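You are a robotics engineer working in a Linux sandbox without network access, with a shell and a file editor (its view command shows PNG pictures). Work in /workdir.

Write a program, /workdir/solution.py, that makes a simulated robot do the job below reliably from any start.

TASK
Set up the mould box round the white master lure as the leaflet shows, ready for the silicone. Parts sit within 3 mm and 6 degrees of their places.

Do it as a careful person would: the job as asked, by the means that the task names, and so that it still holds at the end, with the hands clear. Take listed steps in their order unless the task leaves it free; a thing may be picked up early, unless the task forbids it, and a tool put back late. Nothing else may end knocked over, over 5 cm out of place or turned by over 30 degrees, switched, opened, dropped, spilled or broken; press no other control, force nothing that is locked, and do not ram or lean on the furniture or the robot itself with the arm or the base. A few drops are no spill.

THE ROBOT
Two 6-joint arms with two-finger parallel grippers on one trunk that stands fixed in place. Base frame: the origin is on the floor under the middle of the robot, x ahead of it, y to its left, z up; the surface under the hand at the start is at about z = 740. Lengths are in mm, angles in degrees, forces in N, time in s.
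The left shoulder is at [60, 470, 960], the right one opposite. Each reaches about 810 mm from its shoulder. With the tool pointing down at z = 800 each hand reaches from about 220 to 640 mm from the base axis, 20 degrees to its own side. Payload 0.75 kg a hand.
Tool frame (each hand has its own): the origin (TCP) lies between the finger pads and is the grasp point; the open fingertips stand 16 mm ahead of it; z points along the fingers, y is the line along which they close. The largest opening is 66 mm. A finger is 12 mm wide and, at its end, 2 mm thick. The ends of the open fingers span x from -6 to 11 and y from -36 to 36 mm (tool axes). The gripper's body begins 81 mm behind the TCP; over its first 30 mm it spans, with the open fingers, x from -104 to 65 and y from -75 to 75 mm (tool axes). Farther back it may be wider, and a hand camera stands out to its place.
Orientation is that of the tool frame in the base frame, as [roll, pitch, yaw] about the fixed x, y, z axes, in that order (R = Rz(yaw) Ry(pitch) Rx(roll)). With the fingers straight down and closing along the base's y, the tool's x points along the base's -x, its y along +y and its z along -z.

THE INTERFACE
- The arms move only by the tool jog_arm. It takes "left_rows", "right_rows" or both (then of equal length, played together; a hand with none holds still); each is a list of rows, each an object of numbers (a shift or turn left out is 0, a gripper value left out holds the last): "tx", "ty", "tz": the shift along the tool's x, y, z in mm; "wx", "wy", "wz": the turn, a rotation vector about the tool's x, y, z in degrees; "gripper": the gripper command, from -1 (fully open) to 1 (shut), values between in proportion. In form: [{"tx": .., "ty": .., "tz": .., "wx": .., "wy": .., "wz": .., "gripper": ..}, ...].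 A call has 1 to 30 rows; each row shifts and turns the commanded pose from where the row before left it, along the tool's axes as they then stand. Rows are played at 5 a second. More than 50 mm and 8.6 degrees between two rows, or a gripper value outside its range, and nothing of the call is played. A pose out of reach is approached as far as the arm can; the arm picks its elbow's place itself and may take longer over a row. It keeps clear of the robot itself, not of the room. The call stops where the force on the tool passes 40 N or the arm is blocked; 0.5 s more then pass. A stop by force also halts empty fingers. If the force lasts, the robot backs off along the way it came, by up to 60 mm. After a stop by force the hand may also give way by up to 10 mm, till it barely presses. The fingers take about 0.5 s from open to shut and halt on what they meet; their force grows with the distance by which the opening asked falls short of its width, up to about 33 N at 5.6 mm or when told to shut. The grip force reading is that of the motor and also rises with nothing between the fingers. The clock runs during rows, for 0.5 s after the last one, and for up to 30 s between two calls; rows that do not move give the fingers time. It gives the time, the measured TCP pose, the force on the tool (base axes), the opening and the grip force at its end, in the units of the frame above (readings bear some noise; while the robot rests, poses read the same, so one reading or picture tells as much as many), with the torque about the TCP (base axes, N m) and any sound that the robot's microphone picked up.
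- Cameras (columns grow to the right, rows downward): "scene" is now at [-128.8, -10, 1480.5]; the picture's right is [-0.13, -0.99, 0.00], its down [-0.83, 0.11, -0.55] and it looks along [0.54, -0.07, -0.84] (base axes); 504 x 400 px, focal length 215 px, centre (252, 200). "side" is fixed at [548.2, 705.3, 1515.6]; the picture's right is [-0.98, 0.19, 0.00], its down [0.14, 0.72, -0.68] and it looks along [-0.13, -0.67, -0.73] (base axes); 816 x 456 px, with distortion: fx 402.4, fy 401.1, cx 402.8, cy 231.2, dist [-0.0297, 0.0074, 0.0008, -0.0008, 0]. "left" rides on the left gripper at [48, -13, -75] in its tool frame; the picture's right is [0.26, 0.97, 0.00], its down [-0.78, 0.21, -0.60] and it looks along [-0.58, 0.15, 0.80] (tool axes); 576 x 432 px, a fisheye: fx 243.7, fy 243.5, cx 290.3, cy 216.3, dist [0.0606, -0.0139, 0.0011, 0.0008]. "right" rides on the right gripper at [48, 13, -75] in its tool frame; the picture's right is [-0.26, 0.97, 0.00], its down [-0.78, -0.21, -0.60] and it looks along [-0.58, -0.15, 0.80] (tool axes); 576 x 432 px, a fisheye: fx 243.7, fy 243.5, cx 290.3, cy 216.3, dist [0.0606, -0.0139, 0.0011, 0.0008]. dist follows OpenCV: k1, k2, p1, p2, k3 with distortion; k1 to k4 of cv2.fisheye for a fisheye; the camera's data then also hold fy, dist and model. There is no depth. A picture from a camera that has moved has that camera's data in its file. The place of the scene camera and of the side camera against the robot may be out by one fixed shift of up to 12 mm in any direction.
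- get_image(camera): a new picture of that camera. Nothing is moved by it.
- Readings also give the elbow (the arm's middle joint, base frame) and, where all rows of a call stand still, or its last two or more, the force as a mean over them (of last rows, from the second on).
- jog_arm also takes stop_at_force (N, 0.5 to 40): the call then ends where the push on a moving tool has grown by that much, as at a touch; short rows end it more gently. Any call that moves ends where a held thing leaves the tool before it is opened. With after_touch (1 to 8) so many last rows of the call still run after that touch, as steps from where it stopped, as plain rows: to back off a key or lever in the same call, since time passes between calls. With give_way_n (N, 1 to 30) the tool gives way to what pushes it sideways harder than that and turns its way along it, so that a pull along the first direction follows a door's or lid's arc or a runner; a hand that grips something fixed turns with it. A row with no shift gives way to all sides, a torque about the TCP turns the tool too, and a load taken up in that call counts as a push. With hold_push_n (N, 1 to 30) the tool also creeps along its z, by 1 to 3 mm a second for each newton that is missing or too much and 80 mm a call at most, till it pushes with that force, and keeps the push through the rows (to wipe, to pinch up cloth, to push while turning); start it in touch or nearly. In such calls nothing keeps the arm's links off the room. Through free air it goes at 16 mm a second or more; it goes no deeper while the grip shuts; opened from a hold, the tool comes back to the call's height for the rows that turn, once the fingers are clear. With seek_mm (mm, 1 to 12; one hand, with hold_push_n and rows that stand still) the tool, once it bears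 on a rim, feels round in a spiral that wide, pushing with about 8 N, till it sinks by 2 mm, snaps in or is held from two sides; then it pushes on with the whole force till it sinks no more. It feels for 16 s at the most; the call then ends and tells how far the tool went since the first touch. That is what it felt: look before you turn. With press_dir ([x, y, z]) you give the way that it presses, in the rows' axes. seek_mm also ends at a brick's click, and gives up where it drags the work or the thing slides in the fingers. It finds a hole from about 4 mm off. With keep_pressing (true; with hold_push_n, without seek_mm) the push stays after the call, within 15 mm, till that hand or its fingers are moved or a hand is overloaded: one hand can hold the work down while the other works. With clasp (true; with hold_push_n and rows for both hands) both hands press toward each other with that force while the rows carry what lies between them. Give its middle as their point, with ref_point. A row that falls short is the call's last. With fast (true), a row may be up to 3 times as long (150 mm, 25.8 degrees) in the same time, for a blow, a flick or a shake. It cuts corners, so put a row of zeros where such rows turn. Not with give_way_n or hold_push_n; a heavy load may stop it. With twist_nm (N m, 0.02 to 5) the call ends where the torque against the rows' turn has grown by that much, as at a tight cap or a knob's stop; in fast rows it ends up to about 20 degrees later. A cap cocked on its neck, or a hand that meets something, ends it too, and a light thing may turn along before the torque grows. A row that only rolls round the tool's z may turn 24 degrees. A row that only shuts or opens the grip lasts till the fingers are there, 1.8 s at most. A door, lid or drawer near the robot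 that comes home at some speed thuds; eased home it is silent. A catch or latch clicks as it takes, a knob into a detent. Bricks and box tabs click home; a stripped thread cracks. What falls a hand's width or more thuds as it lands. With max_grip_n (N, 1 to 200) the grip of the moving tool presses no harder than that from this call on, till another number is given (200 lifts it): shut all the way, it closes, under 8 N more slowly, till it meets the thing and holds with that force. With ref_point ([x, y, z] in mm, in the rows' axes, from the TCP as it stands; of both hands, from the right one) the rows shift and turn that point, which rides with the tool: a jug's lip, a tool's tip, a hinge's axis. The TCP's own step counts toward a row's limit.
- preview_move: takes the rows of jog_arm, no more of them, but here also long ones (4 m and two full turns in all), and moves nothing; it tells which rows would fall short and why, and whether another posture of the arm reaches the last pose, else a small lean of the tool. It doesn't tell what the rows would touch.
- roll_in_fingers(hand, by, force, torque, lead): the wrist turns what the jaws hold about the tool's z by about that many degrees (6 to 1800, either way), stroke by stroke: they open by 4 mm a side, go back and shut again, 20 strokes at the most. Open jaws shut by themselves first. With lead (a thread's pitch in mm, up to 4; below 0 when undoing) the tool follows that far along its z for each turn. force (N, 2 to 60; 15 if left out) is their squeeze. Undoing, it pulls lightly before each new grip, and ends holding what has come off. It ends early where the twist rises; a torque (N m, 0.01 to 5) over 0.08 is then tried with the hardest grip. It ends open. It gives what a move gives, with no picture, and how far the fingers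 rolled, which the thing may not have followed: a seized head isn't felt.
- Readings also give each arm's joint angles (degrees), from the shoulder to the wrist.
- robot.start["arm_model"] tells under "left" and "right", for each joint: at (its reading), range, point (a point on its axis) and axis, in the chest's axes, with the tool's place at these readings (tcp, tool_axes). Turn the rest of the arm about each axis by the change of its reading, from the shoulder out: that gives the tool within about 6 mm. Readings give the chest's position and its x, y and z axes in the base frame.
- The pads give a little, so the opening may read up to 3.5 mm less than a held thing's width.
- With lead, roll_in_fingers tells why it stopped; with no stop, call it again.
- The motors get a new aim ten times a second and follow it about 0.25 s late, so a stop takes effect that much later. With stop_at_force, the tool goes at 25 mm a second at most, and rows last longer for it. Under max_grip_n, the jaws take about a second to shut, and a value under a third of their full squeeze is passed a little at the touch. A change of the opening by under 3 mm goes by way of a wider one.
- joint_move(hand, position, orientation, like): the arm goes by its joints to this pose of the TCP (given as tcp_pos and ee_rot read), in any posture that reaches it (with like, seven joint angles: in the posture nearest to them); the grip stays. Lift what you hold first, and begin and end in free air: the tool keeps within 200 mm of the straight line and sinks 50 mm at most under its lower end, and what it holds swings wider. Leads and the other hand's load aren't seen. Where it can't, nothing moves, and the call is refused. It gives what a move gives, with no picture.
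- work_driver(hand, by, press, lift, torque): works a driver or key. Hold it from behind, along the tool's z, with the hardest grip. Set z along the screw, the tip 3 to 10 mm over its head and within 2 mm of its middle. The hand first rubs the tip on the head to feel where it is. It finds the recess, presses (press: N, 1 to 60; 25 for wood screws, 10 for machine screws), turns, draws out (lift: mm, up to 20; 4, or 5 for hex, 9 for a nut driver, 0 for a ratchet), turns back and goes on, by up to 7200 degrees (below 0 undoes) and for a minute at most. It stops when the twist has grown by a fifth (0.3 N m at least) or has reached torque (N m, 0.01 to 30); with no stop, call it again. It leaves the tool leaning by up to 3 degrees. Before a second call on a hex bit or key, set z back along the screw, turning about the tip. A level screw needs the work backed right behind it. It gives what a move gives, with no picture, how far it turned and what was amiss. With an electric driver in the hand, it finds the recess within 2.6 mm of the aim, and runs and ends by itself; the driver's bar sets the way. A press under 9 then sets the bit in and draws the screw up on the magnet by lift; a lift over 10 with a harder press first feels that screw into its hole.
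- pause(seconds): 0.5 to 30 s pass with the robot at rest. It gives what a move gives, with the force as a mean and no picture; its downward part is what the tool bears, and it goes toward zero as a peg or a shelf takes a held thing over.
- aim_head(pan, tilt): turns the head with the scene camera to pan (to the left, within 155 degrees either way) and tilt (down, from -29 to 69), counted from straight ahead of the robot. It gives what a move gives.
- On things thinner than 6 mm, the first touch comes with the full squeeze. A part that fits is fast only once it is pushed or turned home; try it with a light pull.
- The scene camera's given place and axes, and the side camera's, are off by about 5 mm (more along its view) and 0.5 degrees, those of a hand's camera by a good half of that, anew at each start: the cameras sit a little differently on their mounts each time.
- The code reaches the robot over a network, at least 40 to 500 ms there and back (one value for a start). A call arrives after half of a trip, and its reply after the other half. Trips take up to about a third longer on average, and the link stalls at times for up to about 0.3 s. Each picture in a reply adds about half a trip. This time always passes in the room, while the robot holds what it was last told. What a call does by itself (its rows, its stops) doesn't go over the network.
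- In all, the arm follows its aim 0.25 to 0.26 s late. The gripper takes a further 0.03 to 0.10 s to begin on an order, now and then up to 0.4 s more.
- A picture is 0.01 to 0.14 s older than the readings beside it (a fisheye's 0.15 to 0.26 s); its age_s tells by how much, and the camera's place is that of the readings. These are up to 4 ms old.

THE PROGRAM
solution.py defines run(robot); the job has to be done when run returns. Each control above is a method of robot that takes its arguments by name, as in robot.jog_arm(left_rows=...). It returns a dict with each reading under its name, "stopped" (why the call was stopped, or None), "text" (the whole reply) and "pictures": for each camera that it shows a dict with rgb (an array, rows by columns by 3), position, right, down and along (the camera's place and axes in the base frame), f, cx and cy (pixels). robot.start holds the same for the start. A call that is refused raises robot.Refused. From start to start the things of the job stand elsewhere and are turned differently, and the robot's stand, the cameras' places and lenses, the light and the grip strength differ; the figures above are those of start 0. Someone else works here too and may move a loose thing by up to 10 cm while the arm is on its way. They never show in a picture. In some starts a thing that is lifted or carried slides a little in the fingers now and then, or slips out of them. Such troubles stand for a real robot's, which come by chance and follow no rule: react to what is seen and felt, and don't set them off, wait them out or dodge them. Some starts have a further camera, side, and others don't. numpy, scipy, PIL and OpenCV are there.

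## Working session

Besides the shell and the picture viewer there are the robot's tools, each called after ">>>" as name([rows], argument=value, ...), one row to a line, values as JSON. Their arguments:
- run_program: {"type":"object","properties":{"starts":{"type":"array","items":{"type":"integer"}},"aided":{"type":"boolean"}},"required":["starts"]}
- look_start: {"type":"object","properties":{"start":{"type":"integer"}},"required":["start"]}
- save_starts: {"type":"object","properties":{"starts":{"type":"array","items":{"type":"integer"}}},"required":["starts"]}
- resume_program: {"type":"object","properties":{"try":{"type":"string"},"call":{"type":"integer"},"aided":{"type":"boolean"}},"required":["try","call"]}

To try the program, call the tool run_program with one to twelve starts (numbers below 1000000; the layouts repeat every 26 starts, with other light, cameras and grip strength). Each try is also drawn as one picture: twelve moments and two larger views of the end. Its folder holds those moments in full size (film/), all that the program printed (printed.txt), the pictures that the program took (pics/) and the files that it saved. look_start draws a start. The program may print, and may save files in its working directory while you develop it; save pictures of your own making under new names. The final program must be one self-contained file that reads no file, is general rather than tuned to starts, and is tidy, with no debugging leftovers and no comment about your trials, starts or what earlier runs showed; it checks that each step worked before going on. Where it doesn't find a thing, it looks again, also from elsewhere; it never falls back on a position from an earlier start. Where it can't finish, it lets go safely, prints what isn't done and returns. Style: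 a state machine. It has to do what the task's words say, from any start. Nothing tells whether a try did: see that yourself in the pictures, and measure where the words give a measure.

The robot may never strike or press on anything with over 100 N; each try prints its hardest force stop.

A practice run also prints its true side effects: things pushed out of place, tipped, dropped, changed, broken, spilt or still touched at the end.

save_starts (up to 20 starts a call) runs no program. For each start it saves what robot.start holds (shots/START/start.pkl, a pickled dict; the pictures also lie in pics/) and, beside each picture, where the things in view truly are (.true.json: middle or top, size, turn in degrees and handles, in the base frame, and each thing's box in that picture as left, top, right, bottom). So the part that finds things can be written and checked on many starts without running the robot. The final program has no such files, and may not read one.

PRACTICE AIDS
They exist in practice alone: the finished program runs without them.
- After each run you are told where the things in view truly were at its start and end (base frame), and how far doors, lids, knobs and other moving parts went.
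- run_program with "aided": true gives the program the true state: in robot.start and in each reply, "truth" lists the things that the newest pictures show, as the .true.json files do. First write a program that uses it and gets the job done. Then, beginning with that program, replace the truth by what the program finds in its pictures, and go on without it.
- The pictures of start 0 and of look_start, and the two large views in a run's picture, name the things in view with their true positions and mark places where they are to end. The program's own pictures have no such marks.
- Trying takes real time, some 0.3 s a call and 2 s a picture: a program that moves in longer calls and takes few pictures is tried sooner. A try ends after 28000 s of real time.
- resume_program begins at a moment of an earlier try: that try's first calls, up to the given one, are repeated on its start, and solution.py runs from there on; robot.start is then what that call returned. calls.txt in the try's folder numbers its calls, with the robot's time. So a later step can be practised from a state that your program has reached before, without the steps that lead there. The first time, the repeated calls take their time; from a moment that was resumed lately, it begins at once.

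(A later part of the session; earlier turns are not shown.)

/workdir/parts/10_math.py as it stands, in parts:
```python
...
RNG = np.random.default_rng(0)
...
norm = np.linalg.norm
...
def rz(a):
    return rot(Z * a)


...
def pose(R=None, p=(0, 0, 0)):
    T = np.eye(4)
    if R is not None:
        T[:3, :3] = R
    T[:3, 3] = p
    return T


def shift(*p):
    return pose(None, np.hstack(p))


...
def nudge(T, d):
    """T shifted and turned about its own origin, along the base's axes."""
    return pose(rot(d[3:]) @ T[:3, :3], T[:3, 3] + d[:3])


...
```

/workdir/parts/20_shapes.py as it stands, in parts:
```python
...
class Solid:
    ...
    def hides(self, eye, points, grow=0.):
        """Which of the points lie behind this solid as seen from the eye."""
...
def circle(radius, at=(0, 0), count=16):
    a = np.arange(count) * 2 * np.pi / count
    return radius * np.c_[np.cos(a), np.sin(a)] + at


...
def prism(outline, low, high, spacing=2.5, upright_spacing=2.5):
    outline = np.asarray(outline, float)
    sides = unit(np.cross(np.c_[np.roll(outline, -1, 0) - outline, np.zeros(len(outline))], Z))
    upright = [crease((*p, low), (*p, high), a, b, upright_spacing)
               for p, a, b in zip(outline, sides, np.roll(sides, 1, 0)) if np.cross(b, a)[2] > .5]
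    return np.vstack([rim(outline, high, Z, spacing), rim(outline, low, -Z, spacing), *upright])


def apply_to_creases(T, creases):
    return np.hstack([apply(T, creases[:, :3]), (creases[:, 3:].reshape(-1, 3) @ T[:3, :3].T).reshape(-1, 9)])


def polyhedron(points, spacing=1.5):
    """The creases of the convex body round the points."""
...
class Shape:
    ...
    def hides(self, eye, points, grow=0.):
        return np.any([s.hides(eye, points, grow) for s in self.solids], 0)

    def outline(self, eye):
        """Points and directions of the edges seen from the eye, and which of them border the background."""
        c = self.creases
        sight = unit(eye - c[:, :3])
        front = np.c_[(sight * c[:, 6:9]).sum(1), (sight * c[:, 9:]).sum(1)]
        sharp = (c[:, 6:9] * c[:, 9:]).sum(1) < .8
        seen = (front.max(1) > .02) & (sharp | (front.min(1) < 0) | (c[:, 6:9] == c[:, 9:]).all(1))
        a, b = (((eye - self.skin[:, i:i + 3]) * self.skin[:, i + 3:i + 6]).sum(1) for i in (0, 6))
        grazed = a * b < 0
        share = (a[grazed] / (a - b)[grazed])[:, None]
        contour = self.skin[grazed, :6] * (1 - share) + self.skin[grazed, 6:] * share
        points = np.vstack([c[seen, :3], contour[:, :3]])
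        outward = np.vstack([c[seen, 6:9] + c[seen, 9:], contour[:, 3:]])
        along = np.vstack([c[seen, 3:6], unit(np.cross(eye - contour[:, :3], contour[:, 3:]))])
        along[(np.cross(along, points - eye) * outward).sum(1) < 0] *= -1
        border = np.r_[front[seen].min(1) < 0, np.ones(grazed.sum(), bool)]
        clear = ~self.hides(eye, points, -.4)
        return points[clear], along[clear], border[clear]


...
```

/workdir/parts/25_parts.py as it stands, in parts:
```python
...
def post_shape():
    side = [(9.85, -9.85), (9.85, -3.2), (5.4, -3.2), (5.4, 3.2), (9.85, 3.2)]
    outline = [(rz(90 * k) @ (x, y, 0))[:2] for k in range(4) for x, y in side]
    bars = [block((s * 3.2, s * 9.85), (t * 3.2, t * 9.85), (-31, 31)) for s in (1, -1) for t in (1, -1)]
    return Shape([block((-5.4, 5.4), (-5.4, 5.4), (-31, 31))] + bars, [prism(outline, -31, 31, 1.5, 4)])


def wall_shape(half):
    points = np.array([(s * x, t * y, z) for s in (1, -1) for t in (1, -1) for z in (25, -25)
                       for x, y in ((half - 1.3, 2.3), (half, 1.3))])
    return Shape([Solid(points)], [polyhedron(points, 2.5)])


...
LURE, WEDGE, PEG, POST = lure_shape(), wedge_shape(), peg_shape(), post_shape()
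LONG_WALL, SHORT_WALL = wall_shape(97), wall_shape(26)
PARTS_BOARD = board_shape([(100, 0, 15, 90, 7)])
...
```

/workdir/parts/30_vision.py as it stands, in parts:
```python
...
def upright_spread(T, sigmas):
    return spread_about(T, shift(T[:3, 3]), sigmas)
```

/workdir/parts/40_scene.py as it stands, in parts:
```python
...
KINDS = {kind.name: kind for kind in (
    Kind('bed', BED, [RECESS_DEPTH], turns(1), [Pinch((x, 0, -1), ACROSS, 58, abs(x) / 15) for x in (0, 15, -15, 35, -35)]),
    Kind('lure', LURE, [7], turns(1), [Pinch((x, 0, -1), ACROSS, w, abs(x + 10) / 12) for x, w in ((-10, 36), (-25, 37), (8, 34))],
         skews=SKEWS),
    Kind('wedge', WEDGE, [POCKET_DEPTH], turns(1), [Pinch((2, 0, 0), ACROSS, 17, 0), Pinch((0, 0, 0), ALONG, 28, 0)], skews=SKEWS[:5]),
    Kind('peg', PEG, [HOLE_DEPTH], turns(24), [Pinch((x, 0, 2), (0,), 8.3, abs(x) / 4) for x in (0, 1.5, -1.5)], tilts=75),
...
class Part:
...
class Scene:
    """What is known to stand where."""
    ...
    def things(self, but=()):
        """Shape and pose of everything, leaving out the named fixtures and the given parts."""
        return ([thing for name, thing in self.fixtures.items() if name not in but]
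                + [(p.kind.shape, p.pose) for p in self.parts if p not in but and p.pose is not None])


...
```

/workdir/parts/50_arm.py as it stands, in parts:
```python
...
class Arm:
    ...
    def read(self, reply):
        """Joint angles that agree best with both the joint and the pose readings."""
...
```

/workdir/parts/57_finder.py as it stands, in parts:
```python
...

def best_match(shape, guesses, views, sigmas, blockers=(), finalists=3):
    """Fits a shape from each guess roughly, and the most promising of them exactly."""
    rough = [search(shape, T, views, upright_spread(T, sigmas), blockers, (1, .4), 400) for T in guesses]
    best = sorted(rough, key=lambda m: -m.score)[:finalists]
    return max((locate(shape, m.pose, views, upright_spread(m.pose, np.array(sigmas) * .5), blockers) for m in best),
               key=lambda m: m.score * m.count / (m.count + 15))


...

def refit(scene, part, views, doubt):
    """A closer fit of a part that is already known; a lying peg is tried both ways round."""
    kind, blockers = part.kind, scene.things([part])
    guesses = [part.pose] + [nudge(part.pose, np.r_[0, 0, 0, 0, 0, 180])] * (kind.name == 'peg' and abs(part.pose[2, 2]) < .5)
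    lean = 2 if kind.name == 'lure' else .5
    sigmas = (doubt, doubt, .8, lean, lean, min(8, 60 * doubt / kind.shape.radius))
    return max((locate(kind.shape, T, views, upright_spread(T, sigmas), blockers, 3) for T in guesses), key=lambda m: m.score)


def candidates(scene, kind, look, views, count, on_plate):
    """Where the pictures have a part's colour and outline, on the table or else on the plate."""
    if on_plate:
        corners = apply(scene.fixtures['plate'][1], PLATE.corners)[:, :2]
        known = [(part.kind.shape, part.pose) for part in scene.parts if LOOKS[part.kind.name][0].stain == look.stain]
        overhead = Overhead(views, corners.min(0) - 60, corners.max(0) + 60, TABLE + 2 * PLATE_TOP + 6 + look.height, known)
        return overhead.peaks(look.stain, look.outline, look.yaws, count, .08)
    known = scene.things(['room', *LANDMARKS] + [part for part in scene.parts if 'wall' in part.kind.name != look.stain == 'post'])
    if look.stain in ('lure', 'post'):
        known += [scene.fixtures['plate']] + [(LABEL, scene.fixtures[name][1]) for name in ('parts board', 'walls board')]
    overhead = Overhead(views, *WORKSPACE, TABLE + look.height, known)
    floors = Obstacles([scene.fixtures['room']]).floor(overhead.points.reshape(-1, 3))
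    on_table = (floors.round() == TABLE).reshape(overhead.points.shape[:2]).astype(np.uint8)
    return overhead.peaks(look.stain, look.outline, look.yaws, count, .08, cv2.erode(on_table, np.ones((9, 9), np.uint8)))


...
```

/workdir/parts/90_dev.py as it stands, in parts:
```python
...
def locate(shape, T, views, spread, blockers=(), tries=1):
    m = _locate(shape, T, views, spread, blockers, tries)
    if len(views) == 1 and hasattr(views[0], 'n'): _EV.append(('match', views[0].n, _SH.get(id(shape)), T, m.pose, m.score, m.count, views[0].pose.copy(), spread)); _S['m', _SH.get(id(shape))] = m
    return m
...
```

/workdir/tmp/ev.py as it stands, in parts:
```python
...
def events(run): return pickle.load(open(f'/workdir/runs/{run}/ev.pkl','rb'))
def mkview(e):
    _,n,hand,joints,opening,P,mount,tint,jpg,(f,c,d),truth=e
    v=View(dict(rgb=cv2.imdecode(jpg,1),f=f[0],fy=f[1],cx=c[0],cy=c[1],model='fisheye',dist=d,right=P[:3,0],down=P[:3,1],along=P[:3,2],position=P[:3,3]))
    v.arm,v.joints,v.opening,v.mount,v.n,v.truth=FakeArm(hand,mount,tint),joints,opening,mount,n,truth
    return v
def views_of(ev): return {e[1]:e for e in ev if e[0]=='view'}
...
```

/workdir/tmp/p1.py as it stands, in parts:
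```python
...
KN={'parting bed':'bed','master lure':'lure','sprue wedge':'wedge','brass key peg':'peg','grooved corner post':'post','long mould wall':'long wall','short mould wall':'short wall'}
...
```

View /workdir/tmp/a.png

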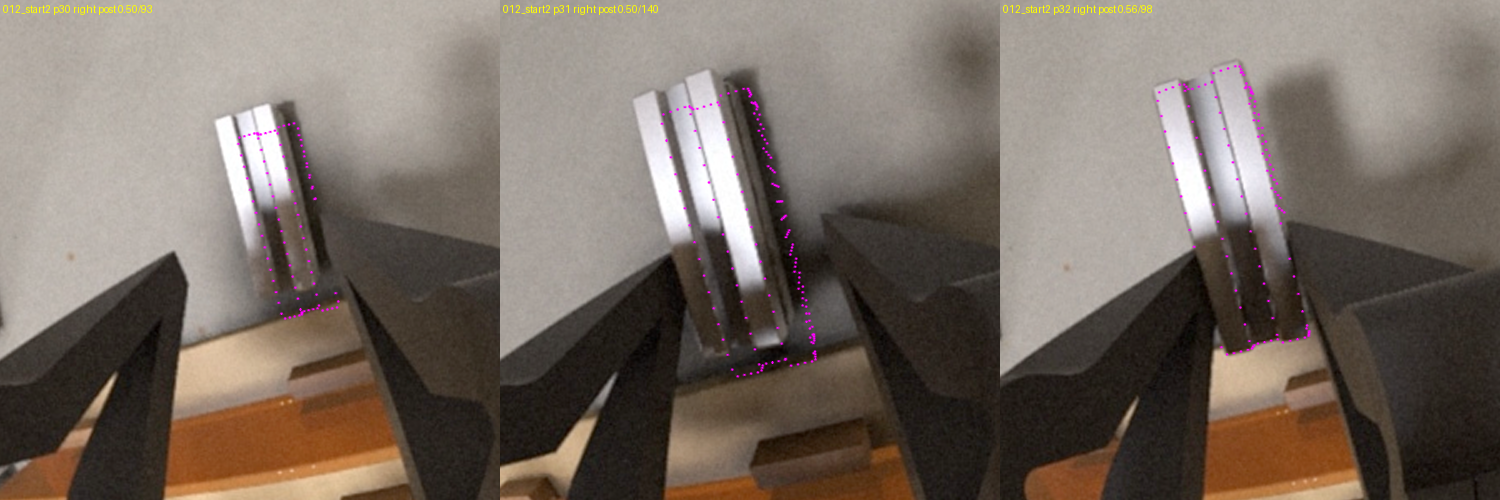

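```bash
cd /workdir && python3 - <<'E'
import re
def sub(f,a,b):
    s=open(f).read(); assert s.count(a)==1,(f,a,s.count(a)); open(f,'w').write(s.replace(a,b))
sub('parts/20_shapes.py','''def apply_to_creases(T, creases):''','''def rounded(creases, by):
    """The creases drawn in as far as rounded edges seem to be."""
    face, other = creases[:, 6:9], creases[:, 9:]
    return np.hstack([creases[:, :3] - by * (face + other) / (1 + (face * other).sum(1, keepdims=True)), creases[:, 3:]])


def apply_to_creases(T, creases):''')
sub('parts/20_shapes.py','self.hides(eye, points, -.4)','self.hides(eye, points, -.5)')
sub('parts/25_parts.py','[prism(outline, -31, 31, 1.5, 4)]','[rounded(prism(outline, -31, 31, 1.5, 4), .2)]')
sub('parts/25_parts.py','[polyhedron(points, 2.5)])','[rounded(polyhedron(points, 2.5), .17)])')
sub('parts/25_parts.py','wall_shape(97), wall_shape(26)','wall_shape(97.1), wall_shape(26.1)')
s=open('parts/57_finder.py').read()
a=s.index('def refit('); b=s.index('def candidates(')
s=s[:a]+'''def refit(scene, part, views, doubt):
    """A closer fit of a part that is already known; a lying peg is tried both ways round."""
    kind, blockers = part.kind, scene.things([part])
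    lean = 2 if kind.name == 'lure' else .5
    sigmas = (doubt, doubt, .8, lean, lean, min(8, 60 * doubt / kind.shape.radius))
    yaws = (0, 180) if kind.name == 'peg' and abs(part.pose[2, 2]) < .5 else (0,)
    near = max((locate(kind.shape, T, views, upright_spread(T, sigmas), blockers, 3)
                for T in (nudge(part.pose, np.r_[0, 0, 0, 0, 0, yaw]) for yaw in yaws)), key=merit)
    around = [shift(x, y, 0) @ near.pose for radius in (1.5, 3) for x, y in circle(radius * doubt, count=int(4 * radius))]
    far = best_match(kind.shape, around, views, sigmas, blockers, 4)
    return far if merit(far) > merit(near) + .05 else near


'''+s[b:]
s=s.replace('''def best_match(shape''','''def merit(match):
    return match.score * match.count / (match.count + 15)


def best_match(shape''').replace('''for m in best),
               key=lambda m: m.score * m.count / (m.count + 15))''','''for m in best), key=merit)''')
open('parts/57_finder.py','w').write(s)
E
cat > tmp/h4.py <<'E'
import sys,re; sys.path.insert(0,'/workdir/tmp')
from ev import *
from p1 import KN,tpose
np.set_printoptions(precision=0,floatmode='fixed')
for run in sys.argv[1:]:
    ev=events(run); V=views_of(ev); out=[]
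    for n in map(int,re.findall(r'APPROACH \w+ p(\d+)',open(f'/workdir/runs/{run}/log.txt').read())):
        a=[e for e in ev if e[0]=='match' and e[1]==n and e[2] in KINDS][0]; v=mkview(V[n]); v.pose=a[7]
        t=min((t for t in v.truth if KN.get(t['name'])==a[2]),key=lambda t:norm(a[3][:3,3]-t['centre']))
        sc=Scene(); r=[]; t0=time.time()
        for k in range(5):
            d=np.r_[np.array(t['centre'][:2])-a[3][:2,3]+rz(RNG.uniform(0,360))[:2,0]*9,0,0,0,RNG.normal()*1] if k else np.zeros(6)
            m=refit(sc,Part(a[2],nudge(a[3],d)),[v],3.5); r.append('%.0f:%.0f'%(m.score*100,norm(m.pose[:2,3]-t['centre'][:2])))
        print(run[-2:],n,a[2],*r,'%.1fs'%((time.time()-t0)/5))
E
python3 tmp/h4.py 012_start2 012_start8 012_start5 010_start0
```

```text
t2 19 bed 93:2 93:2 93:2 93:2 93:2 0.5s
t2 30 post 67:2 69:2 67:2 69:2 68:2 0.3s
t8 18 bed 95:1 95:1 95:1 95:1 95:1 0.4s
t8 28 post 81:2 81:2 86:2 81:2 80:2 0.3s
t8 29 post 82:2 82:2 81:2 82:2 80:2 0.3s
t8 39 post 69:3 67:3 69:3 68:2 67:3 0.3s
t8 45 post 75:1 77:1 76:1 78:1 82:1 0.3s
t8 51 post 85:2 84:2 84:2 84:2 84:2 0.4s
t8 57 long wall 92:4 89:3 92:5 93:4 88:7 0.3s
t8 64 long wall 81:5 89:10 79:5 79:10 89:5 0.2s
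t8 65 long wall 71:3 79:4 65:9 71:4 75:10 0.4s
t8 72 short wall 81:2 80:2 81:2 81:2 81:2 0.2s
t8 77 short wall 71:1 72:1 71:1 68:1 71:1 0.3s
t8 83 short wall 54:4 53:7 53:7 53:7 56:9 0.3s
t8 84 short wall 59:5 69:4 69:3 70:4 68:4 0.2s
t5 19 bed 97:3 97:3 97:3 97:3 97:3 0.3s
t5 40 bed 99:4 99:4 99:4 99:4 99:4 0.3s
t5 53 bed 96:3 96:3 96:3 96:3 96:3 0.3s
t5 60 post 74:3 74:3 74:3 74:3 74:3 0.3s
t5 66 post 71:3 75:3 71:3 71:2 76:3 0.3s
t5 78 post 69:3 73:3 70:3 71:3 76:3 0.3s
t5 84 post 78:3 78:3 78:3 78:3 77:3 0.3s
t5 91 long wall 95:2 94:6 95:2 94:7 95:5 0.3s
t5 98 long wall 94:2 94:3 94:5 95:2 94:4 0.2s
t5 105 short wall 69:3 67:3 68:2 68:2 68:2 0.2s
t5 111 short wall 50:8 61:3 61:3 57:3 52:3 0.2s
t0 18 bed 95:0 95:0 95:0 95:0 95:0 0.3s
t0 33 lure 88:1 87:1 88:1 88:1 88:1 0.2s
t0 38 lure 79:5 83:6 82:6 83:6 79:5 0.2s
t0 39 lure 79:5 77:5 79:5 76:5 81:6 0.2s
t0 47 wedge 65:1 74:1 72:1 78:1 67:1 0.2s
t0 56 peg 83:1 96:4 88:3 94:3 96:4 0.1s
t0 76 peg 94:4 92:3 94:4 94:4 94:3 0.1s
t0 96 peg 60:5 78:6 72:4 78:5 78:5 0.1s
t0 97 peg 66:2 75:2 64:2 77:2 73:2 0.1s
t0 98 peg 77:2 78:3 73:2 73:2 82:3 0.1s
t0 103 peg 81:2 82:2 81:2 86:2 81:2 0.1s
t0 113 peg 78:3 76:3 79:3 78:3 74:3 0.1s
```

```bash
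cd /workdir && python3 tmp/ev.py 012_start8 64 65 83 012_start5 111 98 112 r=170 size=500
```

```text
(no output)
```

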